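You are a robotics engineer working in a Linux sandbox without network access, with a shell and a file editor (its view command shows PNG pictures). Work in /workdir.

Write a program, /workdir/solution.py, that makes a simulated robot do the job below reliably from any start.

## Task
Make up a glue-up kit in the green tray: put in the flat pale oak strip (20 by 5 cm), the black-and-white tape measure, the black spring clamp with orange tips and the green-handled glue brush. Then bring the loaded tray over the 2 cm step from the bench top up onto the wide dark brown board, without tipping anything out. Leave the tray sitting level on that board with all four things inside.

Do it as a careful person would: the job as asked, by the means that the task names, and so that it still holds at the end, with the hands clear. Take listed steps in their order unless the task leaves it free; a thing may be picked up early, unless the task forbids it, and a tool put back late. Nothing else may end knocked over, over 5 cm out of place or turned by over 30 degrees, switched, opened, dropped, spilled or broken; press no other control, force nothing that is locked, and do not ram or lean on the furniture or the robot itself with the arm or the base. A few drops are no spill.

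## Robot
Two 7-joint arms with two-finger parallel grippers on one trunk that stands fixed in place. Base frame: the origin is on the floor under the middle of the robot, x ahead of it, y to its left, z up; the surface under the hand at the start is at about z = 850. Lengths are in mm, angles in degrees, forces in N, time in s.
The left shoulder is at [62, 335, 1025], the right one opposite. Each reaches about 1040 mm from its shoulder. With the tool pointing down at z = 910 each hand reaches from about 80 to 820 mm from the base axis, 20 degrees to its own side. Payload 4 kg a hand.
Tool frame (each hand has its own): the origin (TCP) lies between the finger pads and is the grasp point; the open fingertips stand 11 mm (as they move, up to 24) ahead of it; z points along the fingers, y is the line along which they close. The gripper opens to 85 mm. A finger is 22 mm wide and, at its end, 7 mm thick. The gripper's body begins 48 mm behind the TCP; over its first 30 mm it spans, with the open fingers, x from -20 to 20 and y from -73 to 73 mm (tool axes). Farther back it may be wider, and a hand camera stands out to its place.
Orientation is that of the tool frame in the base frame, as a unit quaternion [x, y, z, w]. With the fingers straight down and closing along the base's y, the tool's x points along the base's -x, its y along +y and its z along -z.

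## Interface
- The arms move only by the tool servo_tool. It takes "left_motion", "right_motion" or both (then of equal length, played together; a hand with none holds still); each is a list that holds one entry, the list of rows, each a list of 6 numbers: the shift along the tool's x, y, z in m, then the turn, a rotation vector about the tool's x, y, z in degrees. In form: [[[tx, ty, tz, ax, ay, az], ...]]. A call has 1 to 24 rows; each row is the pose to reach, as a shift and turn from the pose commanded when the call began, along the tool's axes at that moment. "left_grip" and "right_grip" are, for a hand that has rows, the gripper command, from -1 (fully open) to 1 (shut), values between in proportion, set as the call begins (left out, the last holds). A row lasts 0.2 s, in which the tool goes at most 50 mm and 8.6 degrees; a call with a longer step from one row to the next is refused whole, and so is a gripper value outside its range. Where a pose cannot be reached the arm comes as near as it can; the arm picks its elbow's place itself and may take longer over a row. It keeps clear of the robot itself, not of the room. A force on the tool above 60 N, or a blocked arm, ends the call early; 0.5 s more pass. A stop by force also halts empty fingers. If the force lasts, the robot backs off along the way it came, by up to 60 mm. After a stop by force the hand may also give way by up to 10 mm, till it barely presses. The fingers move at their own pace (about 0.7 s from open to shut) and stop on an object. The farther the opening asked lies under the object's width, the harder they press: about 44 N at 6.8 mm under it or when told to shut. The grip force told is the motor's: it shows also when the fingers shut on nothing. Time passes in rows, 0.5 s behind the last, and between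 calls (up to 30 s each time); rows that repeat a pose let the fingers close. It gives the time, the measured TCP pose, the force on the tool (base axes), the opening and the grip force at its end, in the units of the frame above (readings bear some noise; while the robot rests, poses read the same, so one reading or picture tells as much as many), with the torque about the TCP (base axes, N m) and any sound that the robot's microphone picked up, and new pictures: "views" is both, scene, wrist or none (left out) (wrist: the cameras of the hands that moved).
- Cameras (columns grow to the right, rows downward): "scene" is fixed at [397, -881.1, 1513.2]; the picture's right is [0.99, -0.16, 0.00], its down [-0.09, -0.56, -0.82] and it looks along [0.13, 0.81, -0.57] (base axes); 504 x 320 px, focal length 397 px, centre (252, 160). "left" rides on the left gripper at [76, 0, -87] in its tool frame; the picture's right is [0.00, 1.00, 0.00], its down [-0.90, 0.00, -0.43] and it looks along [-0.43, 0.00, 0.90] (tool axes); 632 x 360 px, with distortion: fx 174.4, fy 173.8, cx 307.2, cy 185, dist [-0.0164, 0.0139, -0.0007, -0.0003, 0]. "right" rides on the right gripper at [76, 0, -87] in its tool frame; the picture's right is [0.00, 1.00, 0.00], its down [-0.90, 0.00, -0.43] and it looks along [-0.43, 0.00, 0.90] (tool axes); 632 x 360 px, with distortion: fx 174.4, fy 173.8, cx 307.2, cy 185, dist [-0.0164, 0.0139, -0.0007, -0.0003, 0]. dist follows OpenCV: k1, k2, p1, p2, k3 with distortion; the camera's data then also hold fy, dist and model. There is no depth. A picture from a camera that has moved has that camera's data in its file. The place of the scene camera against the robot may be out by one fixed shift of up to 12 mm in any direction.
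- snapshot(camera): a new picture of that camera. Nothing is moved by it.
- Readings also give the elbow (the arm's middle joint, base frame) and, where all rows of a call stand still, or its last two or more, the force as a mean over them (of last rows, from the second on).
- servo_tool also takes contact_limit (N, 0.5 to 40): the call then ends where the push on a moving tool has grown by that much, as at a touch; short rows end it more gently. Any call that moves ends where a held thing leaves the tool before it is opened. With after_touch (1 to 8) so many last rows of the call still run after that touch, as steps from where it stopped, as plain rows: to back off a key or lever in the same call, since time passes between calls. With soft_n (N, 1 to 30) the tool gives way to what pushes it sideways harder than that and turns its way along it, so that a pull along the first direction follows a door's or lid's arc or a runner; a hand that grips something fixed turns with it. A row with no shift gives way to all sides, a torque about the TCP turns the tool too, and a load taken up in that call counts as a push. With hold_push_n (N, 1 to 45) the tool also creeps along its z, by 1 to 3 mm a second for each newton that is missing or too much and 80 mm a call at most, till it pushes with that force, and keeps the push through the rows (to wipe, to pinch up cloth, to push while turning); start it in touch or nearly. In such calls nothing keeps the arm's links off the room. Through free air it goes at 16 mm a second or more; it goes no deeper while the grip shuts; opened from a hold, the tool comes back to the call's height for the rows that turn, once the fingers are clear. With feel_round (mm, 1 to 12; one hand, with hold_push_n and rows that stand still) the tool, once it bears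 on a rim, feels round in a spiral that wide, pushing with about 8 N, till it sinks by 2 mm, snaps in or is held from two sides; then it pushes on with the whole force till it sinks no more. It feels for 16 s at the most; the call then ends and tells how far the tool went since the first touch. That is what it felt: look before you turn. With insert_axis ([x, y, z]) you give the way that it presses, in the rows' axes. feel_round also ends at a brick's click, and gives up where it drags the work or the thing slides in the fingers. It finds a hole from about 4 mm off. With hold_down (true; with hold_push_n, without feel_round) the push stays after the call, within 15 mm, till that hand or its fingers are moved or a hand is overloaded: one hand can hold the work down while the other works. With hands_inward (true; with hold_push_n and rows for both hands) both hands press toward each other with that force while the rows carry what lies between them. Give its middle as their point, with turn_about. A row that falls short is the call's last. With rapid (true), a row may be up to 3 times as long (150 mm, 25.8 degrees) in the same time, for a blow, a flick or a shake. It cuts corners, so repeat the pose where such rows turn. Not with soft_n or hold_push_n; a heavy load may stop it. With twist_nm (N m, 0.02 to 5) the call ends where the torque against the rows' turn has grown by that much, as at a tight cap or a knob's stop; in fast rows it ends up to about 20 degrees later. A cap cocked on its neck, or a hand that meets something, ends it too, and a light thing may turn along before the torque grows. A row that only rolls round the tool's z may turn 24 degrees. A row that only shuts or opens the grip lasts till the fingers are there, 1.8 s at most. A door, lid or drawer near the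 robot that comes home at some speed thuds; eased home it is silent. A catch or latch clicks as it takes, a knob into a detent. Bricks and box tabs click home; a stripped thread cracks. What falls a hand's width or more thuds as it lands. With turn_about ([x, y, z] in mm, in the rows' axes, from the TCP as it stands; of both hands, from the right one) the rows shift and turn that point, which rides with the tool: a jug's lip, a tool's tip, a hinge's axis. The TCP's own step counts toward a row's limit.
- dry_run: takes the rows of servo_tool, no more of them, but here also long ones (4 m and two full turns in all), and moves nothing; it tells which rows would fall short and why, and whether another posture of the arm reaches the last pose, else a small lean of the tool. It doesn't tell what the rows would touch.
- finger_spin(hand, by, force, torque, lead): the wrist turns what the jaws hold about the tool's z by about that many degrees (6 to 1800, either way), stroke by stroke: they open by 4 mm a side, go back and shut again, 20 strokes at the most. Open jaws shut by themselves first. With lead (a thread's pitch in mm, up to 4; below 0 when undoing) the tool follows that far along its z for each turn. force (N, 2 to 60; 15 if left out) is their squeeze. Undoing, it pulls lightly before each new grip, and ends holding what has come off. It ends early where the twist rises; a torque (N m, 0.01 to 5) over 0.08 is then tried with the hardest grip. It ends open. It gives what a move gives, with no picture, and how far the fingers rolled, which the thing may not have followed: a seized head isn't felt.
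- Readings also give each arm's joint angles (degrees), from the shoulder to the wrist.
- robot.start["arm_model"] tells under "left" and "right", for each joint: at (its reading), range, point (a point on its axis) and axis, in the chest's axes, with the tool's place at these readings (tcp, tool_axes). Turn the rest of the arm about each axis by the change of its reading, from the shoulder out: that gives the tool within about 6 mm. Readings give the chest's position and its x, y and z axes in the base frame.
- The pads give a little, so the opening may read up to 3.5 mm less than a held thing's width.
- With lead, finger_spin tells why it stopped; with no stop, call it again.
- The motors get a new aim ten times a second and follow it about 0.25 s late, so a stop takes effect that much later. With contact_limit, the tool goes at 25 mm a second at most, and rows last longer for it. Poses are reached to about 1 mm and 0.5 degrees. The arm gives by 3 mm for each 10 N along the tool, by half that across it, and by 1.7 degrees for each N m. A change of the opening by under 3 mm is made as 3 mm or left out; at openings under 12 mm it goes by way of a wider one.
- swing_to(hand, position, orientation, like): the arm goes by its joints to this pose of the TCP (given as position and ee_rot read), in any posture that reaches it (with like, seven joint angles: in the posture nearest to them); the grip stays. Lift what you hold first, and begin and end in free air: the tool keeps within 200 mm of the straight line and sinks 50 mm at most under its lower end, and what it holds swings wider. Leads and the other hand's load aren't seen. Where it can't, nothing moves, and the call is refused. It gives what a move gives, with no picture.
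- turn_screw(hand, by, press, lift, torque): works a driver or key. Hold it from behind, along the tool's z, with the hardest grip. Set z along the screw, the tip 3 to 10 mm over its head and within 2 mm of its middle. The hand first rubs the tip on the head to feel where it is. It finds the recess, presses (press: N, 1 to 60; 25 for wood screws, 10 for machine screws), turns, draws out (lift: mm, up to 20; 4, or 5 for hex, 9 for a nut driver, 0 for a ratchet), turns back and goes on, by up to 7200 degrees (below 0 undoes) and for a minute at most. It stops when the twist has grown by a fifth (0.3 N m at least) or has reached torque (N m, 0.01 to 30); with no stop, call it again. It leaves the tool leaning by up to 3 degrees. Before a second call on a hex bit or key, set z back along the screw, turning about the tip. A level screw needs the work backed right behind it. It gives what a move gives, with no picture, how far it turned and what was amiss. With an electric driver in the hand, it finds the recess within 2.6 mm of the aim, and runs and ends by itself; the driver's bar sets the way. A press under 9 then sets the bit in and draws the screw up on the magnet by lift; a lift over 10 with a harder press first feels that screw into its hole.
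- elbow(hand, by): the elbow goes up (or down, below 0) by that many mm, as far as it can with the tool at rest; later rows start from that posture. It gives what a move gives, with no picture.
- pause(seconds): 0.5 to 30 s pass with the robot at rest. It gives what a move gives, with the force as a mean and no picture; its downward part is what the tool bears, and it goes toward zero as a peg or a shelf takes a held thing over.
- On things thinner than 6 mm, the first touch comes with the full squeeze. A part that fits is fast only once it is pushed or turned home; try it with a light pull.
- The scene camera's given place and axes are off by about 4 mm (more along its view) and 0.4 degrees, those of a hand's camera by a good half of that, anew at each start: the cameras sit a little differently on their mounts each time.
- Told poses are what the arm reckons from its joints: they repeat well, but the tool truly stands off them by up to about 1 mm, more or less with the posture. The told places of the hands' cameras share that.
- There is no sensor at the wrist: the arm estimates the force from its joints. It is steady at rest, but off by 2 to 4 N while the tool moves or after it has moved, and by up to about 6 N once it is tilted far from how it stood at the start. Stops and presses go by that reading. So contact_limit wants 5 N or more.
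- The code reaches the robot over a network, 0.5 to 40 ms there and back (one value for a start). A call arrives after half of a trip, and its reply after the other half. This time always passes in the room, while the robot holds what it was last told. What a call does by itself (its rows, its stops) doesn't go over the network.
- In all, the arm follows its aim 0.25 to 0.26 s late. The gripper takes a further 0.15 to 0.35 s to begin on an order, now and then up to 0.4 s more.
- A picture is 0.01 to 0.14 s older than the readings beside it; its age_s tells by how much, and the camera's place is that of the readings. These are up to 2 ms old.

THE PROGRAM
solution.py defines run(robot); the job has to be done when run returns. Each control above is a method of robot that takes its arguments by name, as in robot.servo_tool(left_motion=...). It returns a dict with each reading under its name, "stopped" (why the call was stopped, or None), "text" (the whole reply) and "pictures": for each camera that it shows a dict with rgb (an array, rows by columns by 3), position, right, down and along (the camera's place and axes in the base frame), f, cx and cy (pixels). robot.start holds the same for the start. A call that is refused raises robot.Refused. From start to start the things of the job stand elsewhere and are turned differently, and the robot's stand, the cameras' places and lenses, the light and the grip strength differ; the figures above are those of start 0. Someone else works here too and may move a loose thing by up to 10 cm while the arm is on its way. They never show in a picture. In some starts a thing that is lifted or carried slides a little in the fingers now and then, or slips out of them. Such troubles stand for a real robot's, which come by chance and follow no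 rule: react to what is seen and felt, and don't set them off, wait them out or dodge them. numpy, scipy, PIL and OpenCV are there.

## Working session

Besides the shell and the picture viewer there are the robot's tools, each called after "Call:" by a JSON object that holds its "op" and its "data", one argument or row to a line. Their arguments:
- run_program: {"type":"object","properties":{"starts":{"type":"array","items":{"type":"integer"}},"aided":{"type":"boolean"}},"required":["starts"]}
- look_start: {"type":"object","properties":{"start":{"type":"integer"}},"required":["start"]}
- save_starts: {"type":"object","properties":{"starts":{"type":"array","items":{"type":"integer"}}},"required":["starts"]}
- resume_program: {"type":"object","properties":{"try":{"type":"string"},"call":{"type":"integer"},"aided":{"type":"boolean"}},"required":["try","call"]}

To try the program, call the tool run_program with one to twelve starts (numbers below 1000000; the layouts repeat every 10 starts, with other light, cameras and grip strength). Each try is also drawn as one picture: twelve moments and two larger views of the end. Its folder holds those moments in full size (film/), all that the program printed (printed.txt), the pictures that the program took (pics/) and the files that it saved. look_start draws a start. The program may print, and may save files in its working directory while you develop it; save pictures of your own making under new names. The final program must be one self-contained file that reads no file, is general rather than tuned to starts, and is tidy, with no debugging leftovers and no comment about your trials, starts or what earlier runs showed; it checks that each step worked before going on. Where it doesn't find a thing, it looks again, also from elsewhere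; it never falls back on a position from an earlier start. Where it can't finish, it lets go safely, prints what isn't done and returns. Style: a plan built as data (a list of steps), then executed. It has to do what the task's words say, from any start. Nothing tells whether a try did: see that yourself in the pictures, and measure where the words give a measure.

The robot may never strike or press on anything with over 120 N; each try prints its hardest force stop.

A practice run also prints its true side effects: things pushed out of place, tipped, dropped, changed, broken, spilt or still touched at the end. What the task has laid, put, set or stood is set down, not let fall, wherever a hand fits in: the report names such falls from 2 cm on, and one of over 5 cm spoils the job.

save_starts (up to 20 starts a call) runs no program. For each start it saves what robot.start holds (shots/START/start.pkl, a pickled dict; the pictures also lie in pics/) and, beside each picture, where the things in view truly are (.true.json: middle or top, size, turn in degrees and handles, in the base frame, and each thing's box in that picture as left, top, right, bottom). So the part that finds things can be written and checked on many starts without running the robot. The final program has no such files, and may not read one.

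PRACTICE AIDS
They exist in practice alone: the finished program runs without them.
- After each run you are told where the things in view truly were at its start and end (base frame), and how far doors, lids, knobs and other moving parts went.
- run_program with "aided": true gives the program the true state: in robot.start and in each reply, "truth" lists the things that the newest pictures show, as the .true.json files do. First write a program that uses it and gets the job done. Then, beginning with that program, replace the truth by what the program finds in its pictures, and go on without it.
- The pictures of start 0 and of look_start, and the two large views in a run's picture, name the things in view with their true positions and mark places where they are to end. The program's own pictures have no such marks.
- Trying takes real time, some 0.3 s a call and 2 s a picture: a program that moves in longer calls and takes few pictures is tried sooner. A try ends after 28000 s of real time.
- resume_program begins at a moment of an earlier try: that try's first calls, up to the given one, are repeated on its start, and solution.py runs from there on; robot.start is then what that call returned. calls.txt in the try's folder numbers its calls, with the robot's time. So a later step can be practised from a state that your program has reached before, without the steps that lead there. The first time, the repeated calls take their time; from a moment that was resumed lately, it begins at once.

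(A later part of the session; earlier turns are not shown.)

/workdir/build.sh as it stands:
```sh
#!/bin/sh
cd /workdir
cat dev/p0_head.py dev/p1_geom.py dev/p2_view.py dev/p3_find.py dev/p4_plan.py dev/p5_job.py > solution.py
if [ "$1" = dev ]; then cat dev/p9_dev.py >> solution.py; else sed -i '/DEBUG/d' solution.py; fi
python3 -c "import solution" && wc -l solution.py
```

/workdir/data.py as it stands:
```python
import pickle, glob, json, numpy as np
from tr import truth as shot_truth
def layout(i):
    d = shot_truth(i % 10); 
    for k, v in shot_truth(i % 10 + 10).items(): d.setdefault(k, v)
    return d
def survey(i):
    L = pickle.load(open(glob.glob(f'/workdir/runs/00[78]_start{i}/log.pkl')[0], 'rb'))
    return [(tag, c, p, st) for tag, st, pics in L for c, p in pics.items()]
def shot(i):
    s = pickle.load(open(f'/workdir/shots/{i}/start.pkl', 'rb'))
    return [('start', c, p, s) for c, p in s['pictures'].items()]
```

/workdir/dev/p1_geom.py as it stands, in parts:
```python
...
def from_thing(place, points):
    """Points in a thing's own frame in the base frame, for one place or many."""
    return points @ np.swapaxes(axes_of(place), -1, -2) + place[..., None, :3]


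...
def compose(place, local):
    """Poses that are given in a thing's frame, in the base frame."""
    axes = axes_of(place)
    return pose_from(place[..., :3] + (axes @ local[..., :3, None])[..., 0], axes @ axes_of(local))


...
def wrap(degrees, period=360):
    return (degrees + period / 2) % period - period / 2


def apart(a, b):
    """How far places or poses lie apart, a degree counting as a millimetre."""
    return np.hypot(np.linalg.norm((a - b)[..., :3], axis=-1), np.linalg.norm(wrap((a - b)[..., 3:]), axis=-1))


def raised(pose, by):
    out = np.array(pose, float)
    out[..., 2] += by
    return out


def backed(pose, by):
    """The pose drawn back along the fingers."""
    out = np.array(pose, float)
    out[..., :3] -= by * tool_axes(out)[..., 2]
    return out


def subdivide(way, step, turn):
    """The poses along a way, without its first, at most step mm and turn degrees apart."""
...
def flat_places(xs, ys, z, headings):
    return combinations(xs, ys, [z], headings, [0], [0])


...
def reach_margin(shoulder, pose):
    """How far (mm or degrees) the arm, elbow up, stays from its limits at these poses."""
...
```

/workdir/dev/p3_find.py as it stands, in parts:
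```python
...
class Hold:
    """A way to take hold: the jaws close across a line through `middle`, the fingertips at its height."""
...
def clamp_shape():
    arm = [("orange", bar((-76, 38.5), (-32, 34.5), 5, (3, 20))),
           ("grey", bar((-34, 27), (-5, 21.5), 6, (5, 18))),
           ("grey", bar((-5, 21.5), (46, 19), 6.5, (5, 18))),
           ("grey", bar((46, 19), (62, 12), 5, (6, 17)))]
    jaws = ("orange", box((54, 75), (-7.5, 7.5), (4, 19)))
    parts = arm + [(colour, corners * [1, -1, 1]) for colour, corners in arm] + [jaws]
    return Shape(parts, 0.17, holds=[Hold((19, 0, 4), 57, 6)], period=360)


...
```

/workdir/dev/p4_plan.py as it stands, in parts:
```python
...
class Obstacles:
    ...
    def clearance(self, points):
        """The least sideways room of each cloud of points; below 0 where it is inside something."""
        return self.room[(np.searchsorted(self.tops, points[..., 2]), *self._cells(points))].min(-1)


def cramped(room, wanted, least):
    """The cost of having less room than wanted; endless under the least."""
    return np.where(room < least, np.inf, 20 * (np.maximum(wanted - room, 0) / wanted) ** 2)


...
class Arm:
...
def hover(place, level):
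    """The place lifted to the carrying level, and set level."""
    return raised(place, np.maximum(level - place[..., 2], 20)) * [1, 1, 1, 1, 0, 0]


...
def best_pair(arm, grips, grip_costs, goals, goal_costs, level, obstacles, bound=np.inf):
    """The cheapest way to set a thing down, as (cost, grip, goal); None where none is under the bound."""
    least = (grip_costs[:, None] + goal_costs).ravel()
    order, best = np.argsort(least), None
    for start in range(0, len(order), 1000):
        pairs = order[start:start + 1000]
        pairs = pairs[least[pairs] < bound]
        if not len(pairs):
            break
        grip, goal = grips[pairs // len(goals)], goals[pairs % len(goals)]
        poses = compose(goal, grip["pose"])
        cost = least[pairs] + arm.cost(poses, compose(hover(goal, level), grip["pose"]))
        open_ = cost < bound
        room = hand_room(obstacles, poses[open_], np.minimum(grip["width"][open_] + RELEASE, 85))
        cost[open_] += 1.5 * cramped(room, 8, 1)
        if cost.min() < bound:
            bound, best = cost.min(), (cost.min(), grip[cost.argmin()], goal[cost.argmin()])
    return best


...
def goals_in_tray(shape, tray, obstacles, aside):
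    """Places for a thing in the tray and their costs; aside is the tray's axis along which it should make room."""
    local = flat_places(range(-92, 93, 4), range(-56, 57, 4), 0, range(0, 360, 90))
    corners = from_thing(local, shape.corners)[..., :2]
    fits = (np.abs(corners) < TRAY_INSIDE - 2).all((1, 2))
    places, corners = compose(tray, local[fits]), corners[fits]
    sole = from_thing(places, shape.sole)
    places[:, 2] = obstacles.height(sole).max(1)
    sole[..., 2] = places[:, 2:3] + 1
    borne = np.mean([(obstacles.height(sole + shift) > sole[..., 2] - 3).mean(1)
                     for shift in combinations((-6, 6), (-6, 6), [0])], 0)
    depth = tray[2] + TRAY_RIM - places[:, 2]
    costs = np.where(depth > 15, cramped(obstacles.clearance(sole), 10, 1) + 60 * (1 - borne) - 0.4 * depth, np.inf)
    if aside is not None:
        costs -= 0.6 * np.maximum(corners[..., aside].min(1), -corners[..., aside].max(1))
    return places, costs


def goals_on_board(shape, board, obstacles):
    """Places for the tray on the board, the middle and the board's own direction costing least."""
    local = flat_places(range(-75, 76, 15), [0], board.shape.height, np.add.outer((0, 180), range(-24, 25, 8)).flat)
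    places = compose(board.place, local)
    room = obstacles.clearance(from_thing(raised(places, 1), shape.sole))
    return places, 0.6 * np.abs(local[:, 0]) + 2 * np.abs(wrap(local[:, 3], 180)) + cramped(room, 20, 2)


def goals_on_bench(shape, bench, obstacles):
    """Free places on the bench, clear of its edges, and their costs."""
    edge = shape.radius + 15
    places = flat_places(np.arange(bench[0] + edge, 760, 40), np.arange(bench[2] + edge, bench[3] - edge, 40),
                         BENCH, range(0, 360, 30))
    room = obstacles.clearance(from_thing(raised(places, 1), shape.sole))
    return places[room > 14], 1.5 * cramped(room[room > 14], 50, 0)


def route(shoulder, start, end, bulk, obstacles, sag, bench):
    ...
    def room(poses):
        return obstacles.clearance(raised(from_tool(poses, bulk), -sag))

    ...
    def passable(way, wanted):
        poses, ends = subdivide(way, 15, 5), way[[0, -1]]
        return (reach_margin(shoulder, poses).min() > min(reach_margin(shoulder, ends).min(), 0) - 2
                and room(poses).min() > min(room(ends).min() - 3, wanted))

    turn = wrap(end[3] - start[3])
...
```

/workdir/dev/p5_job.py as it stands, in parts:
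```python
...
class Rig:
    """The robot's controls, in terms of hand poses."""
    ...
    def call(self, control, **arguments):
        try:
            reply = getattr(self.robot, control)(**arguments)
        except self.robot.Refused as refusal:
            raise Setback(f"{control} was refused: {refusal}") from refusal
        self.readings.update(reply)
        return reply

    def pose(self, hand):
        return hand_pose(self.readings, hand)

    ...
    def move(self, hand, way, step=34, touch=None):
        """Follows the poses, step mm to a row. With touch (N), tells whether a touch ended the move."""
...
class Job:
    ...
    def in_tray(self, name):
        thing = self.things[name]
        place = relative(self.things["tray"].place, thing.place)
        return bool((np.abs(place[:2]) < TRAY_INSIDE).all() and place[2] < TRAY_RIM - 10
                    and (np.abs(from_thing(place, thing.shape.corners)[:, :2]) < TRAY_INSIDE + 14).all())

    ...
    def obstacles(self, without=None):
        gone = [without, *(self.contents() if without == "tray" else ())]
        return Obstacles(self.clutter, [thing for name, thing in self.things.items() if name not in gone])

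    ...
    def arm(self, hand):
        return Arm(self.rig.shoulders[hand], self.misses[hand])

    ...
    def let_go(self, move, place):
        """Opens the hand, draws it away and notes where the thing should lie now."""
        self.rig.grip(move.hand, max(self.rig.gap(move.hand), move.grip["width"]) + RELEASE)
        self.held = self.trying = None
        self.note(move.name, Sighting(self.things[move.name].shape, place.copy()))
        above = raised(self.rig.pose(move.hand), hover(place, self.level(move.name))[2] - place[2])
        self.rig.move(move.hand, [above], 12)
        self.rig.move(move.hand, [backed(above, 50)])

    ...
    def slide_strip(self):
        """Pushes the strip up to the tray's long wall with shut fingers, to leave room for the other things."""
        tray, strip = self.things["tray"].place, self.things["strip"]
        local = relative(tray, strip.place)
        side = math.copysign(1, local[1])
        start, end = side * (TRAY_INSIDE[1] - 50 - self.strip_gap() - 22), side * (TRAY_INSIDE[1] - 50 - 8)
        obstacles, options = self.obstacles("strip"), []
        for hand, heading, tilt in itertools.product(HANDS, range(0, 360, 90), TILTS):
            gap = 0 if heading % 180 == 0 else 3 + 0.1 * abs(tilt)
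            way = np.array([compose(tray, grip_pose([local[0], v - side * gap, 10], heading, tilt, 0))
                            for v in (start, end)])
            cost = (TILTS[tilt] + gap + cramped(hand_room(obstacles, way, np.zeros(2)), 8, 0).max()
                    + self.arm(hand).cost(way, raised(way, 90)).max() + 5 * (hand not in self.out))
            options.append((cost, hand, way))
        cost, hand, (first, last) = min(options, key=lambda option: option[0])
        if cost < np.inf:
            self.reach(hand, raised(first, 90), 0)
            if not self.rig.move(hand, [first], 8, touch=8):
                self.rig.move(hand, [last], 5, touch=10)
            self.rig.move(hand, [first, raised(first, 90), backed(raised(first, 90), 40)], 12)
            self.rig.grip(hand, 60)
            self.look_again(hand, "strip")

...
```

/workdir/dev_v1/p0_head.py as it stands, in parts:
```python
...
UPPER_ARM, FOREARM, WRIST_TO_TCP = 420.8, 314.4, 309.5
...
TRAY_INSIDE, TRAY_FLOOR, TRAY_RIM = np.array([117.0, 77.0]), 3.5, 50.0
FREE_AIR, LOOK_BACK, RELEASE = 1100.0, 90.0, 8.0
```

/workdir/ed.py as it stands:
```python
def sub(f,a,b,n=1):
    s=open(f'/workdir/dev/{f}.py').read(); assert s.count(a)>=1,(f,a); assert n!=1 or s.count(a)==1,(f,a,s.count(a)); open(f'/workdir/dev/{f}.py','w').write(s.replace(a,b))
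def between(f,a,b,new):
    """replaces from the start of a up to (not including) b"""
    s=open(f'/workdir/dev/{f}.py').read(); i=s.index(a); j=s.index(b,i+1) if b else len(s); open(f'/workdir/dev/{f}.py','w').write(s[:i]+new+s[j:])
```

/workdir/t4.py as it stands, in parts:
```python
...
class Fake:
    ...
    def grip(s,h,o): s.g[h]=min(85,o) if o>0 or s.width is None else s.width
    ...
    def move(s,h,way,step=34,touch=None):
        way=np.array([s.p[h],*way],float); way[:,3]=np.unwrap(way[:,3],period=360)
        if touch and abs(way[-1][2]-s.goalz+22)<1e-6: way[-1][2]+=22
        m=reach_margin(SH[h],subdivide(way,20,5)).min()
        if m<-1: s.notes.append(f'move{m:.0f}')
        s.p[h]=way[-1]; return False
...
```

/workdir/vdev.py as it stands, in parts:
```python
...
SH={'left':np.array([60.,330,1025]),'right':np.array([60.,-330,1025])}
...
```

```bash
cd /workdir; python3 - <<'E'
from ed import *
sub('p3_find','Hold((19, 0, 4), 57, 6)','Hold((19, 0, 6), 57, 6)')
sub('p4_plan','''    costs = np.where(depth > 15, cramped(obstacles.clearance(sole), 10, 1) + 60 * (1 - borne) - 0.4 * depth, np.inf)
''','''    costs = cramped(obstacles.clearance(sole), 10, 1) + 60 * (1 - borne) + 10 * cramped(depth, 20, 6) - 0.4 * depth
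''')
sub('p5_job','place[2] < TRAY_RIM - 10','place[2] < TRAY_RIM - 5')
sub('p4_plan','''        poses, ends = subdivide(way, 15, 5), way[[0, -1]]
        return (reach_margin(shoulder, poses).min() > min(reach_margin(shoulder, ends).min(), 0) - 2
                and room(poses).min() > min(room(ends).min() - 3, wanted))
''','''        """Only close to an end of the way may there be less room than wanted, and then as little as there."""
        poses, ends = subdivide(way, 15, 5), way[[0, -1]]
        near_ends = (room(ends) - 3 + 0.2 * apart(poses[:, None], ends)).min(1)
        return (reach_margin(shoulder, poses).min() > min(reach_margin(shoulder, ends).min(), 0) - 2
                and (room(poses) > np.minimum(near_ends, wanted)).all())
''')
s=open('t4.py').read()
s=s.replace("if m<-1: s.notes.append(f'move{m:.0f}')","if m<-1: s.notes.append(f'move{m:.0f}{h[0]}{way[0].round()[:5]}{way[-1].round()[:5]}')")
open('t4.py','w').write(s)
E
python3 t4.py 0 1 2 3 4 > a.txt & python3 t4.py 5 6 7 8 9 > b.txt; wait; cat a.txt b.txt | cut -c1-250
```

```text
0 19s
   strip l g(0,0,180,0) o12 r6 m49/46 ->(4,-12,4,-0) r8/12 [room35 up18 turn-6 3.1s]
   tape  r g(4,0,0,-15) o22 r10 m40/34 ->(80,32,4,90) r6/10 [room73 up0 turn-79 0.0s]
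   clamp l g(19,0,0,0) o22 r10 m27/44 ->(-28,24,4,-180) r6/8 [room30 up2 turn-77 3.5s]
   brush l g(-5,0,0,0) o22 r10 m33/39 ->(0,-44,22,-180) r10/17 [room34 up0 turn-15 2.7s]
   tray  r g(-7,78,180,-25) o12 r6 m17/39 ->(0,0,22,-0) r198/100 [room30 up0 turn21 4.6s]
1 13s
   strip l g(-3,0,180,-15) o12 r4 m26/39 ->(4,12,4,180) r6/12 [room34 up10 turn-90 2.8s]
   tape  r g(4,0,0,-15) o22 r10 m49/30 ->(76,-28,4,90) r8/14 [room134 up0 turn-27 0.0s]
   clamp r g(19,0,180,0) o22 r12 m38/49 ->(-24,-24,4,180) r6/6 [room34 up0 turn-273 3.2s]
   brush l g(-9,0,180,-15) o22 r10 m29/48 ->(-0,44,22,180) r8/16 [room38 up0 turn-23 2.7s]
   tray  r g(-1,-78,0,-35) o12 r4 m27/16 ->(0,0,22,164) r198/120 [room116 up0 turn164 0.0s]
2 17s
   strip r g(-3,0,180,-15) o12 r4 m49/28 ->(-4,12,4,180) r6/12 [room50 up11 turn-37 2.7s]
   tape  r g(0,0,0,0) o22 r10 m35/38 ->(-76,-24,4,90) r8/15 [room114 up0 turn34 0.0s]
   clamp r g(19,0,180,0) o22 r12 m17/50 ->(32,-24,4,180) r6/7 [room30 up0 turn70 3.2s]
   brush r g(-5,0,0,0) o22 r10 m39/51 ->(-4,44,22,-0) r8/15 [room42 up0 turn16 2.7s]
   tray  r g(33,-78,0,-45) o12 r4 m25/8 ->(0,0,22,156) r174/16 [room16 up6 turn97 4.6s]
3 12s
   strip l g(3,0,0,-15) o22 r10 m45/42 ->(4,12,4,-0) r6/12 [room34 up1 turn4 2.6s]
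   tape  l g(0,4,90,-25) o18 r8 m38/43 ->(-92,-16,4,-90) r10/8 [room152 up0 turn-72 0.0s]
   clamp r g(19,0,180,0) o22 r13 m46/45 ->(8,-24,4,-0) r4/7 [room-3 up0 turn-29 3.3s]
   brush l g(-5,0,180,0) o22 r10 m30/33 ->(8,44,22,180) r8/12 [room40 up0 turn-140 2.5s]
   tray  r g(12,-78,0,-45) o12 r4 m31/19 ->(0,0,22,164) r196/44 move-2l[ 484. -179.  978. -253.    0.][ 484. -179. 1028. -253.    0.] [room44 up0 turn137 0.0s] move-2r[ 602. -144.  935.  107.  -45.][850. -13. 935. 244. -45.]
4 14s
   strip l g(3,0,0,-15) o22 r10 m42/14 ->(-0,12,4,-0) r8/16 [room36 up0 turn28 2.5s]
   tape  l g(0,0,0,0) o22 r10 m35/28 ->(76,-24,4,90) r8/15 [room32 up0 turn106 0.0s]
   clamp r g(19,0,0,0) o22 r11 m33/29 ->(-32,-24,4,180) r6/6 [room21 up3 turn119 3.1s]
   brush r g(-5,0,0,0) o22 r10 m32/30 ->(4,44,22,-0) r8/15 [room37 up0 turn-78 2.8s]
   tray  r g(-7,-78,180,-25) o12 r4 m32/43 ->(0,0,22,0) r198/194 [room121 up0 turn-102 0.0s]
5 10s
   strip l g(0,0,0,0) o22 r10 m44/38 ->(0,12,4,0) r6/16 [room36 up0 turn16 3.1s]
   tape  r g(0,0,0,0) o22 r9 m18/36 ->(-76,-32,4,90) r8/10 [room64 up0 turn137 0.0s]
   clamp l g(19,0,180,0) o22 r11 m28/45 ->(32,-24,4,180) r4/8 [room60 up0 turn-129 0.0s]
   brush l g(-5,0,0,0) o22 r10 m28/24 ->(-4,44,22,0) r8/16 [room44 up0 turn-103 2.8s]
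   tray  r g(4,-78,0,-15) o22 r8 m44/17 ->(0,0,22,180) r198/190 [room129 up0 turn149 0.0s]
6 9s
   strip l g(-8,0,180,0) o12 r6 m45/34 ->(4,12,4,-0) r7/12 [room42 up0 turn59 2.6s]
   tape  r g(0,0,0,0) o22 r7 m42/35 ->(-76,-24,4,90) r8/16 move-2l[ 421. -232.  965. -116.    0.][ 421. -232. 1015. -116.    0.] [room17 up0 turn-35 0.0s]
   clamp r g(19,0,0,0) o22 r12 m9/33 ->(28,-24,4,-0) r6/7 [room74 up0 turn-229 0.0s]
   brush l g(-5,0,0,0) o22 r10 m28/38 ->(4,44,22,180) r8/16 [room36 up0 turn201 2.7s]
   tray  r g(1,-78,180,-35) o12 r4 m31/25 ->(0,0,22,-0) r198/120 [room120 up0 turn-52 0.0s]
7 13s
   strip l g(3,0,0,-15) o22 r10 m47/50 ->(-0,-12,4,-0) r6/16 [room35 up0 turn-4 2.8s]
   tape  r g(0,0,0,0) o22 r10 m39/36 ->(-76,20,4,90) r8/12 [room91 up0 turn12 0.0s]
   clamp r g(19,0,180,0) o22 r8 m48/32 ->(28,24,4,-0) r4/6 [room18 up0 turn65 3.1s]
   brush l g(-1,0,0,-15) o22 r10 m13/40 ->(4,-44,22,-0) r8/15 [room38 up0 turn-53 2.6s]
   tray  r g(20,78,0,-35) o12 r4 m20/16 ->(0,0,22,8) r198/128 [room128 up0 turn22 0.0s]
8 21s
   strip l g(0,0,180,0) o12 r4 m49/19 ->(8,-12,4,-0) r8/8 [room34 up0 turn87 2.7s]
   tape  r g(0,0,0,0) o22 r10 m17/37 ->(76,20,4,90) r8/12 [room34 up0 turn125 2.5s]
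   clamp r g(19,0,180,0) o22 r11 m35/28 ->(-32,24,4,180) r6/6 [room38 up0 turn-218 3.4s]
   brush l g(-5,0,180,0) o22 r10 m36/46 ->(4,-44,22,180) r10/16 [room33 up0 turn-94 2.8s]
   tray  r g(-20,78,180,-35) o12 r6 m0/13 ->(0,0,22,-8) r198/104 [room17 up0 turn-11 4.7s]
9 9s
   strip l g(-8,0,180,0) o12 r6 m50/38 ->(-0,-12,4,180) r7/15 [room31 up0 turn-158 2.6s]
   tape  r g(0,0,0,0) o22 r10 m40/40 ->(76,32,4,90) r8/11 [room38 up0 turn-95 0.0s]
   clamp l g(19,0,180,0) o22 r13 m26/40 ->(-32,24,4,-0) r4/6 [room41 up0 turn-24 0.0s]
   brush l g(-5,0,0,0) o22 r10 m25/29 ->(-4,-36,22,-0) r15/8 [room35 up0 turn-150 2.6s]
   tray  r g(-4,78,180,-15) o12 r6 m11/50 ->(0,0,22,0) r198/138 move-16l[ 406. -252.  978.   27.    0.][ 406. -252. 1028.   27.    0.] move-8l[ 406. -252. 1028.   27.    0.][ 355. -166. 1100.   27.    0.] [room72 up0 turn2 0.0s]
```

```bash
cd /workdir; python3 - <<'E'
from ed import *
sub('p4_plan','''        poses = compose(goal, grip["pose"])
        cost = least[pairs] + arm.cost(poses, compose(hover(goal, level), grip["pose"]))
''','''        poses, above = compose(goal, grip["pose"]), compose(hover(goal, level), grip["pose"])
        cost = least[pairs] + arm.cost(poses, above, backed(above, RETREAT))
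''')
sub('p5_job','backed(above, 50)','backed(above, RETREAT)')
sub('p0_head','FREE_AIR, LOOK_BACK, RELEASE = 1100.0, 90.0, 8.0','FREE_AIR, LOOK_BACK, RETREAT, RELEASE = 1100.0, 90.0, 45.0, 8.0')
E
python3 t4.py 0 1 2 3 4 > a.txt & python3 t4.py 5 6 7 8 9 > b.txt; wait; cat a.txt b.txt | grep -E "tray|move|SETB|RELAY" | cut -c1-200; ./build.sh dev
```

```text
   tray  r g(-7,78,180,-25) o12 r6 m17/39 ->(0,0,22,-0) r198/100 [room30 up0 turn21 4.6s]
   tray  r g(9,-78,0,-35) o22 r8 m26/18 ->(0,0,22,164) r198/120 [room112 up0 turn164 0.0s]
   SETBACK bring the tray up onto the board neither hand can bring the tray to its place
   tray  r g(12,-78,0,-45) o12 r4 m31/19 ->(0,0,22,164) r196/44 [room44 up0 turn137 0.0s] move-2r[ 602. -144.  935.  107.  -45.][850. -13. 935. 244. -45.]
   tray  r g(-7,-78,180,-25) o22 r10 m32/43 ->(0,0,22,0) r198/194 [room121 up0 turn-102 0.0s]
   tray  r g(7,-78,0,-25) o22 r7 m38/38 ->(0,0,22,180) r198/190 [room127 up0 turn149 0.0s]
   tray  r g(1,-78,180,-35) o12 r4 m31/25 ->(0,0,22,-0) r198/120 [room120 up0 turn-52 0.0s]
   tray  r g(20,78,0,-35) o12 r4 m20/16 ->(0,0,22,8) r198/128 [room128 up0 turn22 0.0s]
   tray  r g(-20,78,180,-35) o12 r6 m0/13 ->(0,0,22,-8) r198/104 [room17 up0 turn-11 4.9s]
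   tape  r g(0,0,0,0) o22 r10 m40/31 ->(-76,-20,4,90) r8/12 move-5l[ 389. -199.  886. -153.  -15.][ 404. -252. 1015. -153.  -15.] [room41 up0 turn-95 0.0s]
   tray  r g(15,-78,180,15) o22 r7 m47/12 ->(0,0,22,180) r198/138 [room43 up0 turn-178 0.0s]
1479 solution.py
```

```bash
cd /workdir; grep -n -B14 -A6 "fell short" runs/013_start52/dev.txt | cut -c1-200 | head -70
```

```text
219-  #147 snap right pic52
220-  #148 snap scene pic53
221-    locate tray ok 0 at 621,-337,850,148 q0.68 s1.4 moved 1 err -0.6,1.1,0.0,0.2
222-GRASP tray right grip -118,20,47,90,-35,0.0 open 25.0 goal 951,-157,872,88 
223-  #149 t259.4 servo r 690,-452,955,-122,-35,0.4 m43 gap 24.1 F 0.5,0.1,-2.2 J -48,-53,9.9,65,71     
224-  #150 t262.8 servo r 711,-416,897,-122,-35,-0.2 m50 gap 24.1 F -0.3,1.1,-2.3 J -44,-51,11,57,70 limit    
225-  #151 snap right pic54
226-  #152 snap scene pic55
227-    locate tray ok 0 at 621,-336,850,148 q0.68 s0.8 moved 1 err -0.1,0.4,0.0,0.2
228-  #153 t264.5 servo r 712,-416,897,-122,-35,0.2 m51 gap 2.9 F 0.0,1.5,-2.2 J -44,-51,11,56,70     
229-  #154 t265.9 servo r 712,-417,943,-122,-35,0.8 m47 gap 4.4 F 0.5,1.2,-8.0 J -44,-52,9.8,61,68    inhand -1.6,-0.7,-18,-0.3 tilt 4 
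230-CARRY tray right grip -118,20,47,90,-35,0.0 open 25.0 goal 951,-157,872,88 
231-  #155 t270.6 servo r 926,-275,932,178,-33,-0.4 m8 gap 4.0 F 0.6,-0.2,-5.8 J 2.8,-11,15,58,-9.7    inhand -0.1,0.8,-13,-0.3 tilt 3 
232-  #156 t271.2 servo r 926,-275,927,179,-35,-0.1 m21 gap 3.6 F 0.2,0.0,-6.0 J 2.4,-10,16,51,-11    inhand -0.9,-0.9,-8.0,0.3 tilt 2 
233:SETBACK in carry the right hand fell short
234-RECOVER
235-  #157 t272.7 servo r 924,-276,933,179,-34,-0.0 m17 gap 4.0 F 0.9,-1.3,-5.4 J 2.5,-10,15,53,-11  STOP stopped in row 2 (right hand): the arm w  inhand -0.8,-0.4,-14,0.3 tilt 3 
236-  #158 t274.6 servo r 925,-276,920,178,-35,-1.1 m25 gap 3.2 F 0.0,0.6,-2.7 J 1.9,-10,15,49,-11 limit STOP stopped in row 4 (right hand): the force  inhand 0.2,0.1,-0.4,0.9 tilt 0 
237-  #159 t275.9 servo r 925,-275,920,179,-34,0.4 m21 gap 12.7 F -0.4,0.0,-0.8 J 2.7,-9.4,15,51,-11     
238-  #160 t277.2 servo r 925,-276,965,178,-35,-1.0 m14 gap 12.7 F 1.3,-0.3,-0.7 J 2.3,-10,14,56,-9.7     
239-  #161 t279.3 servo r 751,-288,1100,178,-35,-1.1 m35 gap 12.7 F 1.0,0.1,-1.4 J -1.9,-11,12,48,-13     
```

```bash
cd /workdir; sed -n 153,160p runs/013_start52/calls.txt | cut -c1-400; grep -h "FAR" runs/01[0-3]*/dev.txt | cut -c1-170 | head -20; python3 - <<'E'
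from vdev import *
for p in ([926,-275,943,178,-35,0],[926,-275,932,178,-33,-.4],[926,-275,927,179,-35,0]):
    p=np.array(p,float); w=backed(p,WRIST_TO_TCP)[:3]; print(np.linalg.norm(w-SH['right']),reach_margin(SH['right'],p))
E
```

```text
153 264.5 s servo_tool
154 265.9 s servo_tool
155 270.6 s servo_tool
156 271.2 s servo_tool
157 272.7 s servo_tool
158 274.6 s servo_tool
159 275.9 s servo_tool
160 277.2 s servo_tool
712.2623010244918 17.937698975508283
719.4787474038892 10.721252596110844
708.2397438909111 21.96025610908896
```

```bash
cd /workdir; python3 - <<'E'
import re,glob
from vdev import *
# largest spans reached in all logged moves
rows=[]
for f in glob.glob('runs/01*/dev.txt'):
    for l in open(f):
        m=re.match(r'\s+#(\d+) t\S+ (servo|swing) (l|r) (\S+) m(\S+)',l)
        if m:
            p=np.array([float(x) for x in m[4].split(',')]); 
            if len(p)<6: p=np.append(p,0)
            h='left' if m[3]=='l' else 'right'
            rows.append((np.linalg.norm(backed(p,WRIST_TO_TCP)[:3]-SH[h]),f[5:16],l.strip()[:130]))
rows.sort(reverse=True)
for r in rows[:25]: print(round(r[0]),r[1],r[2])
E
```

```text
735 013_start53 #35 t74.7 servo l 494,-183,1016,107,-0.1,-0.1 m-5 gap 0.0 F -0.9,-0.9,1.0 J 50,-50,49,113,22
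735 011_start43 #34 t76.1 servo l 496,-182,1016,107,-0.3,-0.2 m-4 gap 0.0 F -0.1,0.7,0.2 J 49,-50,49,112,22
735 011_start43 #31 t73.6 servo l 496,-182,1015,107,-0.3,-0.0 m-5 gap 58.4 F -0.5,0.6,0.1 J 49,-50,49,112,22
735 013_start53 #32 t72.0 servo l 493,-184,1015,107,-0.1,-0.4 m-4 gap 58.4 F -0.4,0.1,0.2 J 49,-50,49,112,21
732 013_start59 #94 t184.4 servo l 401,-238,1026,28,-0.1,0.1 m-2 gap 66.4 F 0.6,0.5,0.4 J 63,43,-39,111,98
727 011_start43 #177 t369.7 servo l 474,-181,1028,108,-0.1,-0.1 m2 gap 24.1 F 0.2,0.3,-1.2 J 51,0.5,-0.4,106,21
726 013_start53 #139 t256.2 servo l 473,-180,1029,107,-0.2,0.0 m4 gap 24.0 F -0.8,-0.8,-0.2 J 51,0.2,-0.2,105,22
724 013_start59 #46 t103.3 servo l 399,-234,1014,27,0.2,0.4 m6 gap 59.9 F -0.1,-0.2,0.2 J 53,-48,43,106,86
724 013_start59 #45 t100.9 servo l 399,-234,1014,27,0.2,0.4 m6 gap 0.0 F 0.4,-0.2,-0.3 J 53,-49,43,106,85
723 013_start53 #54 t107.0 servo l 758,42,989,90,-45,-0.3 m6 gap 32.0 F 2.2,1.4,-2.5 J -0.9,-52,5.3,84,75    inhand 0.3,-0.3,-1.2,-0.8 tilt 0
722 011_start43 #81 t178.9 servo l 761,109,962,89,-45,0.0 m8 gap 54.5 F -0.8,0.2,-0.1 J -7.0,-55,7.8,87,80
722 013_start56 #31 t73.7 servo l 403,-228,1016,-116,0.1,-0.3 m8 gap 58.5 F -0.1,0.1,0.4 J 59,2.8,-2.6,102,-121
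719 013_start52 #155 t270.6 servo r 926,-275,932,178,-33,-0.4 m8 gap 4.0 F 0.6,-0.2,-5.8 J 2.8,-11,15,58,-9.7    inhand -0.1,0.8,-13,-0.3 tilt 3
719 013_start54 #61 t121.9 servo l 336,-251,1038,-168,0.1,0.2 m11 gap 40.3 F 2.1,-0.4,-0.3 J 64,0.3,-0.5,102,-76
719 011_start43 #88 t192.8 servo r 729,-54,1100,-94,-45,0.1 m12 gap 54.5 F -0.4,-0.7,-1.2 J -3.6,-54,5.3,86,66
718 013_start53 #31 t70.5 servo l 493,-183,967,107,0.3,0.1 m12 gap 58.4 F -0.5,0.7,1.1 J 42,-45,40,100,14
718 011_start43 #87 t191.1 swing r 728,-53,1100,-94,-45,0.1 m13 gap 85.1 F -1.5,-0.9,0.9 J -3.8,-54,5.3,86,65
718 013_start57 #43 t88.7 servo l 445,-233,1100,97,-15,0.2 m13 gap 60.0 F -0.3,-2.1,-0.2 J 44,-44,29,96,20
717 011_start43 #27 t64.0 servo l 495,-183,965,107,-0.0,0.0 m13 gap 50.2 F -0.3,0.8,-4.5 J 42,-46,40,99,13    inhand -0.7,-0.2,-1.7,-0.2 tilt 0
717 011_start43 #24 t63.2 servo l 499,-176,965,107,0.2,0.5 m13 gap 50.2 F 0.3,0.5,-1.1 J 41,-46,40,99,14    inhand -0.6,0.2,-2.2,-0.2 tilt 1
717 011_start43 #30 t72.0 servo l 495,-183,967,107,-0.3,0.0 m14 gap 58.4 F 0.8,0.8,-1.8 J 42,-46,40,99,13
716 013_start53 #28 t62.3 servo l 493,-184,965,107,-0.0,-0.2 m14 gap 50.0 F -0.8,-0.1,-0.2 J 42,-46,40,99,13    inhand -1.7,-0.3,-0.3,0.1 tilt 0
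716 013_start50 #445 t1030.6 servo r 733,-42,983,167,-15,-0.1 m14 gap 9.9 F 1.5,2.3,0.4 J 32,22,-10,84,-35
716 011_start43 #23 t62.5 servo l 502,-176,965,107,-0.0,-0.2 m14 gap 50.2 F 0.4,1.6,-1.6 J 41,-46,40,99,14    inhand -0.6,-0.1,-1.1,-0.4 tilt 0
716 013_start52 #160 t277.2 servo r 925,-276,965,178,-35,-1.0 m14 gap 12.7 F 1.3,-0.3,-0.7 J 2.3,-10,14,56,-9.7
```

```bash
cd /workdir; cat dev/e9.py | head -30; cat dev/p0_head.py dev/p1_geom.py dev/p2_view.py dev/p3_find.py dev/p4_plan.py dev/p5_job.py > solution.py; cat >> solution.py <<'E'

def run(robot):
    robot.start.setdefault("chest position",[0,0,1025])
    rig=Rig(robot); print(robot.start["text"][:700])
    goal=np.array([926,-275,943,178,-35,0.])
    def go(p,step=16):
        try: rig.move("right",[p],step)
        except Setback as e: print("SB",e)
        print(rig.pose("right").round(1), rig.readings["right_joint angles"], rig.readings["text"][:330].replace("\n"," | "))
    go(goal); r=rig.call("pause",seconds=2); print(rig.pose("right").round(1))
    go(goal); go(raised(goal,10)); go(goal-[20,0,0,0,0,0]); go(goal)
E
```

```text
def run(robot):
    try: start=dict(robot.start); start.setdefault('chest position',[0,0,1025]); robot.start=start
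    except Exception as e: print(e)
    rig=Rig(robot)
    def truth():
        T={t['name']:t for t in rig.call('snapshot',camera='scene')['truth']}
        T.update({t['name']:t for t in rig.call('snapshot',camera='right')['truth']}); return T
    for h in ('left',): 
        p=rig.pose(h); rig.move(h,[raised(p,max(1100-p[2],1))]); rig.swing(h,PARK[h])
    h='right'; T=truth()
    def place(n): t=T[n]; return np.array([*t['centre'][:2],t['foot_top_z'][0],t['yaw']],float)
    tray=place('green order tray')
    for n in ('oak offcut','tape measure','spring clamp','glue brush'):
        if n in T: print(n,np.round(relative(tray,place(n))))
    side=-np.sign(relative(tray,place('oak offcut'))[1]); first=True
    for s,u,z,tilt in TRIALS:
        T=truth(); tray=place('green order tray')
        pose=compose(tray,grip_pose([u,s*side*78.5,z],0,tilt,3))
        if first: rig.swing(h,raised(pose,1100-pose[2])); first=False
        rig.grip(h,14); rig.move(h,[raised(pose,70)]); rig.move(h,[pose],8,touch=10); short=rig.pose(h)[2]-pose[2]
        rig.grip(h,0); g0=rig.gap(h); p0=rig.pose(h); f0=np.array(rig.readings[h+'_contact_force'])
        rig.move(h,[raised(p0,50)],12); rig.call('pause',seconds=2); T=truth(); t=T['green order tray']
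        print(s,u,z,tilt,'short',round(short,1),'gap',g0,rig.gap(h),'force',rig.readings[h+'_gripper_force'],'sag',round(rig.pose(h)[2]-p0[2]-(t['centre'][2]-875)),'tilt',t['tilt'],'roll',round(rig.pose(h)[5],1),rig.readings[h+'_contact_force'],rig.readings[h+'_wrist_torque'])
        rig.move(h,[p0],6); rig.grip(h,14); rig.move(h,[raised(p0,70)])
TRIALS=[(1,0,28,0),(1,0,21,0),(1,0,15,0),(1,0,11,0),(1,0,21,-25),(1,0,12,-25),(1,0,8,-35),(-1,0,25,0),(1,-30,15,0)]
```

Call:
{"op": "resume_program", "data": {
  "try": "runs/013_start52",
  "call": 155,
  "aided": true
}}

```text
start 52: the program ran to its end; ended at 280 s after 6 calls; force stops 0; side effects: order tray is still touched; glue brush does not stay where it was left; spring clamp does not stay where it was left; side offcut does not stay where it was left; picture: runs/015_start52/film.png
truly, at the start (base frame, mm): oak offcut middle [630.0, 96.0, 859.0], turned 5.0 degrees; green order tray middle [616.0, -343.0, 875.0], turned 149.0 degrees; glue brush middle [406.0, 217.0, 856.0], turned 132.0 degrees; spring clamp middle [360.0, -12.0, 862.0], turned -100.0 degrees; tape measure middle [682.0, -138.0, 883.0], turned -158.0 degrees; short walnut board middle [950.0, -155.0, 861.0], turned 89.0 degrees; pencil middle [460.0, -43.0, 928.0], turned 120.0 degrees; pencil middle [446.0, -66.0, 928.0], turned 180.0 degrees; pencil middle [488.0, -43.0, 928.0], turned 60.0 degrees; pencil middle [460.0, -89.0, 928.0], turned -120.0 degrees; pencil middle [502.0, -66.0, 928.0], turned 0.0 degrees; pencil middle [488.0, -89.0, 928.0], turned -60.0 degrees; pencil cup middle [474.0, -66.0, 893.0], turned 0.0 degrees; g clamp middle [650.0, -5.0, 863.0], turned 25.0 degrees
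truly, at the end (base frame, mm): oak offcut middle [1002.0, -160.0, 901.0], turned -92.0 degrees; green order tray middle [950.0, -157.0, 914.0], turned 88.0 degrees; glue brush middle [997.0, -146.0, 915.0], turned 88.0 degrees; spring clamp middle [901.0, -193.0, 908.0], turned 89.0 degrees; tape measure middle [927.0, -79.0, 922.0], turned 178.0 degrees; short walnut board middle [950.0, -155.0, 861.0], turned 89.0 degrees; g clamp middle [650.0, -5.0, 863.0], turned 25.0 degrees
ocked; the commanded pose is now the measured one
[ 9.240e+02 -2.757e+02  9.306e+02  1.783e+02 -3.380e+01  5.000e-01] [2.9, 65.2, -10.2, 27.9, 16.1, 54.0, -11.8] t: 272.1 | left_position: [299.9, 560.1, 1130.1] | left_ee_rot: [0.94, 0.342, 0.0, -0.001] | left_contact_force: [0.4, -3.0, 0.2] | left_wrist_torque: [0.48, 0.05, -0.01] | left_finger_gap: 85.2 | left_gripper_force: 0.1 | left_joint angles: [-41.6, 2.4, 2.5, 88.6, 0.0, 89.0, 4.1] | left_elbow: [70.0, 345.9, 1445.2] | right_position: [924.0, -275
[ 924.3 -275.6  928.5  178.1  -34.     0. ]
SB the right hand fell short
[ 924.2 -274.5  929.   178.   -34.    -0. ] [2.7, 65.0, -10.2, 28.9, 16.0, 53.0, -12.1] t: 275.3 | left_position: [300.0, 560.1, 1130.1] | left_ee_rot: [0.94, 0.342, 0.0, -0.001] | left_contact_force: [0.7, -2.7, 0.3] | left_wrist_torque: [0.45, 0.09, -0.02] | left_finger_gap: 85.2 | left_gripper_force: 0.0 | left_joint angles: [-41.6, 2.4, 2.5, 88.6, -0.1, 89.0, 4.1] | left_elbow: [70.0, 345.9, 1445.2] | right_position: [924.2, -27
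SB stopped in row 2 (right hand): the arm was blocked; the commanded pose is now the measured one
[ 9.226e+02 -2.767e+02  9.324e+02  1.781e+02 -3.360e+01  2.000e-01] [2.7, 65.0, -10.1, 28.0, 15.6, 54.3, -11.6] t: 276.7 | left_position: [299.9, 560.1, 1130.1] | left_ee_rot: [0.94, 0.342, 0.0, -0.001] | left_contact_force: [0.4, -2.9, 0.2] | left_wrist_torque: [0.47, 0.05, -0.01] | left_finger_gap: 85.2 | left_gripper_force: 0.0 | left_joint angles: [-41.6, 2.4, 2.5, 88.6, -0.1, 89.0, 4.1] | left_elbow: [70.0, 345.9, 1445.2] | right_position: [922.6, -27
[ 9.067e+02 -2.754e+02  9.409e+02  1.782e+02 -3.490e+01  5.000e-01] [2.7, 59.6, -9.1, 38.9, 16.5, 47.7, -14.2] t: 277.6 | left_position: [300.1, 560.1, 1130.0] | left_ee_rot: [0.94, 0.342, 0.0, -0.001] | left_contact_force: [0.4, -3.2, -0.1] | left_wrist_torque: [0.52, 0.04, -0.02] | left_finger_gap: 85.2 | left_gripper_force: 0.1 | left_joint angles: [-41.6, 2.4, 2.5, 88.6, -0.1, 89.0, 4.1] | left_elbow: [70.0, 345.9, 1445.2] | right_position: [906.7, -2
[ 9.253e+02 -2.740e+02  9.423e+02  1.776e+02 -3.450e+01 -4.000e-01] [2.9, 64.5, -9.9, 27.9, 15.4, 53.9, -12.0] t: 279.6 | left_position: [300.0, 560.1, 1130.1] | left_ee_rot: [0.94, 0.342, 0.0, -0.001] | left_contact_force: [0.4, -3.1, 0.0] | left_wrist_torque: [0.48, 0.05, -0.01] | left_finger_gap: 85.2 | left_gripper_force: 0.1 | left_joint angles: [-41.6, 2.4, 2.5, 88.6, -0.1, 89.0, 4.1] | left_elbow: [70.0, 345.9, 1445.2] | right_position: [925.3, -27
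```

```bash
cd /workdir; python3 - <<'E'
from ed import *
sub('p4_plan','''        poses, above = compose(goal, grip["pose"]), compose(hover(goal, level), grip["pose"])
        cost = least[pairs] + arm.cost(poses, above, backed(above, RETREAT))
''','''        poses = compose(goal, grip["pose"])
        cost = least[pairs] + arm.cost(poses, compose(hover(goal, level), grip["pose"]))
''')
sub('p0_head','FREE_AIR, LOOK_BACK, RETREAT, RELEASE = 1100.0, 90.0, 45.0, 8.0','FREE_AIR, LOOK_BACK, RELEASE = 1100.0, 90.0, 8.0')
sub('p5_job','''        self.rig.move(move.hand, [backed(above, RETREAT)])
''','''        self.draw_back(move.hand)

    def draw_back(self, hand):
        """Draws the hand back along its fingers for a better view, as far as the arm allows."""
        poses = np.array([backed(self.rig.pose(hand), by) for by in (45, 25, 5)])
        self.rig.move(hand, [poses[np.minimum(reach_margin(self.rig.shoulders[hand], poses), 0).argmax()]])
''')
sub('p5_job','''            self.rig.move(hand, [first, raised(first, 90), backed(raised(first, 90), 40)], 12)
''','''            self.rig.move(hand, [first, raised(first, 90)], 12)
            self.draw_back(hand)
''')
between('p4_plan','def goals_on_board','def goals_on_bench','''def goals_on_board(shape, board, obstacles):
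    """Places for the tray on the board, the middle and the board's own direction costing least."""
    turns = np.add.outer((0, 180), range(-24, 25, 8)).flat
    local = flat_places(range(-75, 76, 15), (-10, 0, 10), board.shape.height, turns)
    places = compose(board.place, local)
    room = obstacles.clearance(from_thing(raised(places, 1), shape.sole))
    return places, np.abs(local[:, :2]) @ [0.3, 0.6] + np.abs(wrap(local[:, 3], 180)) + cramped(room, 20, 2)


''')
E
python3 t4.py 0 1 2 3 4 > a.txt & python3 t4.py 5 6 7 8 9 > b.txt; wait; cat a.txt b.txt | grep -E "tray|move|SETB|RELAY" | cut -c1-200; ./build.sh dev
```

```text
   tray  r g(-7,78,180,-25) o12 r6 m17/39 ->(0,0,22,-0) r198/100 [room30 up0 turn21 4.5s]
   tray  r g(-1,-78,0,-35) o12 r4 m27/16 ->(0,0,22,164) r198/120 [room116 up0 turn164 0.0s]
   tray  r g(12,-78,0,-45) o12 r4 m24/9 ->(0,10,22,156) r174/26 [room26 up2 turn97 4.3s]
   tray  r g(12,-78,0,-45) o12 r4 m31/19 ->(0,0,22,164) r196/44 [room44 up0 turn137 0.0s] move-2r[ 602. -144.  935.  107.  -45.][850. -13. 935. 244. -45.]
   tray  r g(-7,-78,180,-25) o22 r4 m32/43 ->(0,0,22,0) r198/194 [room121 up0 turn-102 0.0s]
   tray  r g(4,-78,0,-15) o22 r8 m44/17 ->(0,0,22,180) r198/190 [room129 up0 turn149 0.0s]
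   tray  r g(1,-78,180,-35) o12 r4 m31/25 ->(0,0,22,-0) r198/120 [room120 up0 turn-52 0.0s]
   tray  r g(20,78,0,-35) o12 r4 m20/16 ->(0,0,22,8) r198/128 [room128 up0 turn22 0.0s]
   tray  r g(-7,78,180,-25) o12 r6 m16/14 ->(-0,10,22,-16) r198/107 [room15 up0 turn-19 4.3s]
   tray  r g(-4,78,180,-15) o12 r6 m11/50 ->(0,0,22,0) r198/138 [room72 up0 turn2 0.0s]
1486 solution.py
```

Call:
{"op": "run_program", "data": {
  "starts": [62,60,61,63,68],
  "aided": true
}}

```text
start 62: the program ran to its end; ended at 315 s after 163 calls; force stops 0; side effects: none; picture: runs/016_start62/film.png
truly, at the start (base frame, mm): oak offcut middle [630.0, 96.0, 859.0], turned 5.0 degrees; green order tray middle [616.0, -343.0, 875.0], turned 149.0 degrees; glue brush middle [406.0, 217.0, 856.0], turned 132.0 degrees; spring clamp middle [360.0, -12.0, 862.0], turned -100.0 degrees; tape measure middle [682.0, -138.0, 883.0], turned -158.0 degrees; short walnut board middle [950.0, -155.0, 861.0], turned 89.0 degrees; pencil middle [460.0, -43.0, 928.0], turned 120.0 degrees; pencil middle [446.0, -66.0, 928.0], turned 180.0 degrees; pencil middle [488.0, -43.0, 928.0], turned 60.0 degrees; pencil middle [460.0, -89.0, 928.0], turned -120.0 degrees; pencil middle [502.0, -66.0, 928.0], turned 0.0 degrees; pencil middle [488.0, -89.0, 928.0], turned -60.0 degrees; pencil cup middle [474.0, -66.0, 893.0], turned 0.0 degrees; g clamp middle [650.0, -5.0, 863.0], turned 25.0 degrees
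truly, at the end (base frame, mm): oak offcut middle [991.0, -180.0, 885.0], turned 65.0 degrees; green order tray middle [945.0, -158.0, 897.0], turned -115.0 degrees; glue brush middle [985.0, -175.0, 900.0], turned -114.0 degrees; spring clamp middle [930.0, -180.0, 888.0], turned -116.0 degrees; tape measure middle [952.0, -76.0, 909.0], turned 155.0 degrees; short walnut board middle [950.0, -155.0, 861.0], turned 89.0 degrees
Setback while trying to put the glue brush in the tray: the brush is not between the fingers as planned
Done: the tray stands on the board with all four things in it.

start 60: the program ran to its end; ended at 333 s after 166 calls; force stops 0; side effects: none; picture: runs/016_start60/film.png
truly, at the start (base frame, mm): oak offcut middle [599.0, 201.0, 859.0], turned 5.0 degrees; green order tray middle [390.0, -154.0, 875.0], turned -1.0 degrees; glue brush middle [444.0, 323.0, 856.0], turned -166.0 degrees; spring clamp middle [299.0, 115.0, 862.0], turned -103.0 degrees; tape measure middle [735.0, -44.0, 883.0], turned 168.0 degrees; short walnut board middle [850.0, -275.0, 861.0], turned -160.0 degrees; pencil middle [430.0, 62.0, 928.0], turned 120.0 degrees; pencil middle [416.0, 39.0, 928.0], turned 180.0 degrees; pencil middle [458.0, 62.0, 928.0], turned 60.0 degrees; pencil middle [430.0, 16.0, 928.0], turned -120.0 degrees; pencil middle [472.0, 39.0, 928.0], turned 0.0 degrees; pencil middle [458.0, 16.0, 928.0], turned -60.0 degrees; pencil cup middle [444.0, 39.0, 893.0], turned 0.0 degrees; g clamp middle [620.0, 100.0, 863.0], turned 25.0 degrees
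truly, at the end (base frame, mm): oak offcut middle [872.0, -320.0, 885.0], turned -152.0 degrees; green order tray middle [852.0, -272.0, 897.0], turned -152.0 degrees; glue brush middle [862.0, -315.0, 900.0], turned -152.0 degrees; spring clamp middle [826.0, -282.0, 888.0], turned -152.0 degrees; tape measure middle [907.0, -211.0, 909.0], turned -63.0 degrees; short walnut board middle [850.0, -275.0, 861.0], turned -160.0 degrees
Setback while trying to put the oak strip in the tray: a finger met something on the way to the strip
Done: the tray stands on the board with all four things in it.

start 61: the program ran to its end; ended at 284 s after 144 calls; force stops 0; side effects: none; picture: runs/016_start61/film.png
truly, at the start (base frame, mm): oak offcut middle [630.0, 277.0, 859.0], turned 5.0 degrees; green order tray middle [577.0, -211.0, 875.0], turned 95.0 degrees; glue brush middle [428.0, 377.0, 856.0], turned -62.0 degrees; spring clamp middle [309.0, 39.0, 862.0], turned -171.0 degrees; tape measure middle [711.0, -17.0, 883.0], turned 33.0 degrees; short walnut board middle [862.0, -70.0, 861.0], turned -85.0 degrees; pencil middle [460.0, 138.0, 928.0], turned 120.0 degrees; pencil middle [446.0, 115.0, 928.0], turned 180.0 degrees; pencil middle [488.0, 138.0, 928.0], turned 60.0 degrees; pencil middle [460.0, 92.0, 928.0], turned -120.0 degrees; pencil middle [502.0, 115.0, 928.0], turned 0.0 degrees; pencil middle [488.0, 92.0, 928.0], turned -60.0 degrees; pencil cup middle [474.0, 115.0, 893.0], turned 0.0 degrees; g clamp middle [650.0, 176.0, 863.0], turned 25.0 degrees
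truly, at the end (base frame, mm): oak offcut middle [916.0, -82.0, 885.0], turned 80.0 degrees; green order tray middle [866.0, -69.0, 897.0], turned -100.0 degrees; glue brush middle [908.0, -82.0, 900.0], turned -100.0 degrees; spring clamp middle [865.0, -46.0, 888.0], turned -108.0 degrees; tape measure middle [827.0, -139.0, 909.0], turned 170.0 degrees; short walnut board middle [862.0, -70.0, 861.0], turned -85.0 degrees
Done: the tray stands on the board with all four things in it.

start 63: the program ran to its end; ended at 275 s after 143 calls; force stops 0; side effects: none; picture: runs/016_start63/film.png
truly, at the start (base frame, mm): oak offcut middle [541.0, 443.0, 859.0], turned 102.0 degrees; green order tray middle [527.0, -178.0, 875.0], turned -73.0 degrees; glue brush middle [417.0, 400.0, 856.0], turned 66.0 degrees; spring clamp middle [337.0, 86.0, 862.0], turned 138.0 degrees; tape measure middle [758.0, 30.0, 883.0], turned 88.0 degrees; short walnut board middle [921.0, -41.0, 861.0], turned -101.0 degrees; pencil middle [460.0, 84.0, 928.0], turned -120.0 degrees; pencil middle [460.0, 130.0, 928.0], turned 120.0 degrees; pencil middle [488.0, 84.0, 928.0], turned -60.0 degrees; pencil middle [446.0, 107.0, 928.0], turned 180.0 degrees; pencil middle [488.0, 130.0, 928.0], turned 60.0 degrees; pencil middle [502.0, 107.0, 928.0], turned 0.0 degrees; pencil cup middle [474.0, 107.0, 893.0], turned 0.0 degrees; g clamp middle [650.0, 168.0, 863.0], turned 25.0 degrees
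truly, at the end (base frame, mm): oak offcut middle [971.0, -57.0, 885.0], turned -116.0 degrees; green order tray middle [922.0, -40.0, 897.0], turned 64.0 degrees; glue brush middle [962.0, -56.0, 900.0], turned 63.0 degrees; spring clamp middle [926.0, -23.0, 888.0], turned -124.0 degrees; tape measure middle [866.0, -115.0, 909.0], turned 153.0 degrees; short walnut board middle [921.0, -41.0, 861.0], turned -101.0 degrees
Done: the tray stands on the board with all four things in it.

start 68: the program ran to its end; ended at 339 s after 168 calls; force stops 0; side effects: none; picture: runs/016_start68/film.png
truly, at the start (base frame, mm): oak offcut middle [630.0, 192.0, 859.0], turned 5.0 degrees; green order tray middle [372.0, -146.0, 875.0], turned 92.0 degrees; glue brush middle [494.0, 267.0, 856.0], turned 5.0 degrees; spring clamp middle [347.0, 159.0, 862.0], turned 129.0 degrees; tape measure middle [605.0, -66.0, 883.0], turned 56.0 degrees; short walnut board middle [870.0, -109.0, 861.0], turned 88.0 degrees; pencil middle [460.0, 53.0, 928.0], turned 120.0 degrees; pencil middle [488.0, 53.0, 928.0], turned 60.0 degrees; pencil middle [446.0, 30.0, 928.0], turned 180.0 degrees; pencil middle [502.0, 30.0, 928.0], turned 0.0 degrees; pencil middle [460.0, 7.0, 928.0], turned -120.0 degrees; pencil middle [488.0, 7.0, 928.0], turned -60.0 degrees; pencil cup middle [474.0, 30.0, 893.0], turned 0.0 degrees; g clamp middle [650.0, 91.0, 863.0], turned 25.0 degrees
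truly, at the end (base frame, mm): oak offcut middle [907.0, -128.0, 885.0], turned 72.0 degrees; green order tray middle [858.0, -113.0, 897.0], turned 72.0 degrees; glue brush middle [903.0, -116.0, 900.0], turned 72.0 degrees; spring clamp middle [803.0, -133.0, 888.0], turned 75.0 degrees; tape measure middle [850.0, -31.0, 909.0], turned 163.0 degrees; short walnut board middle [870.0, -109.0, 861.0], turned 88.0 degrees
Setback while trying to put the oak strip in the tray: a finger met something on the way to the strip
Done: the tray stands on the board with all four things in it.
```

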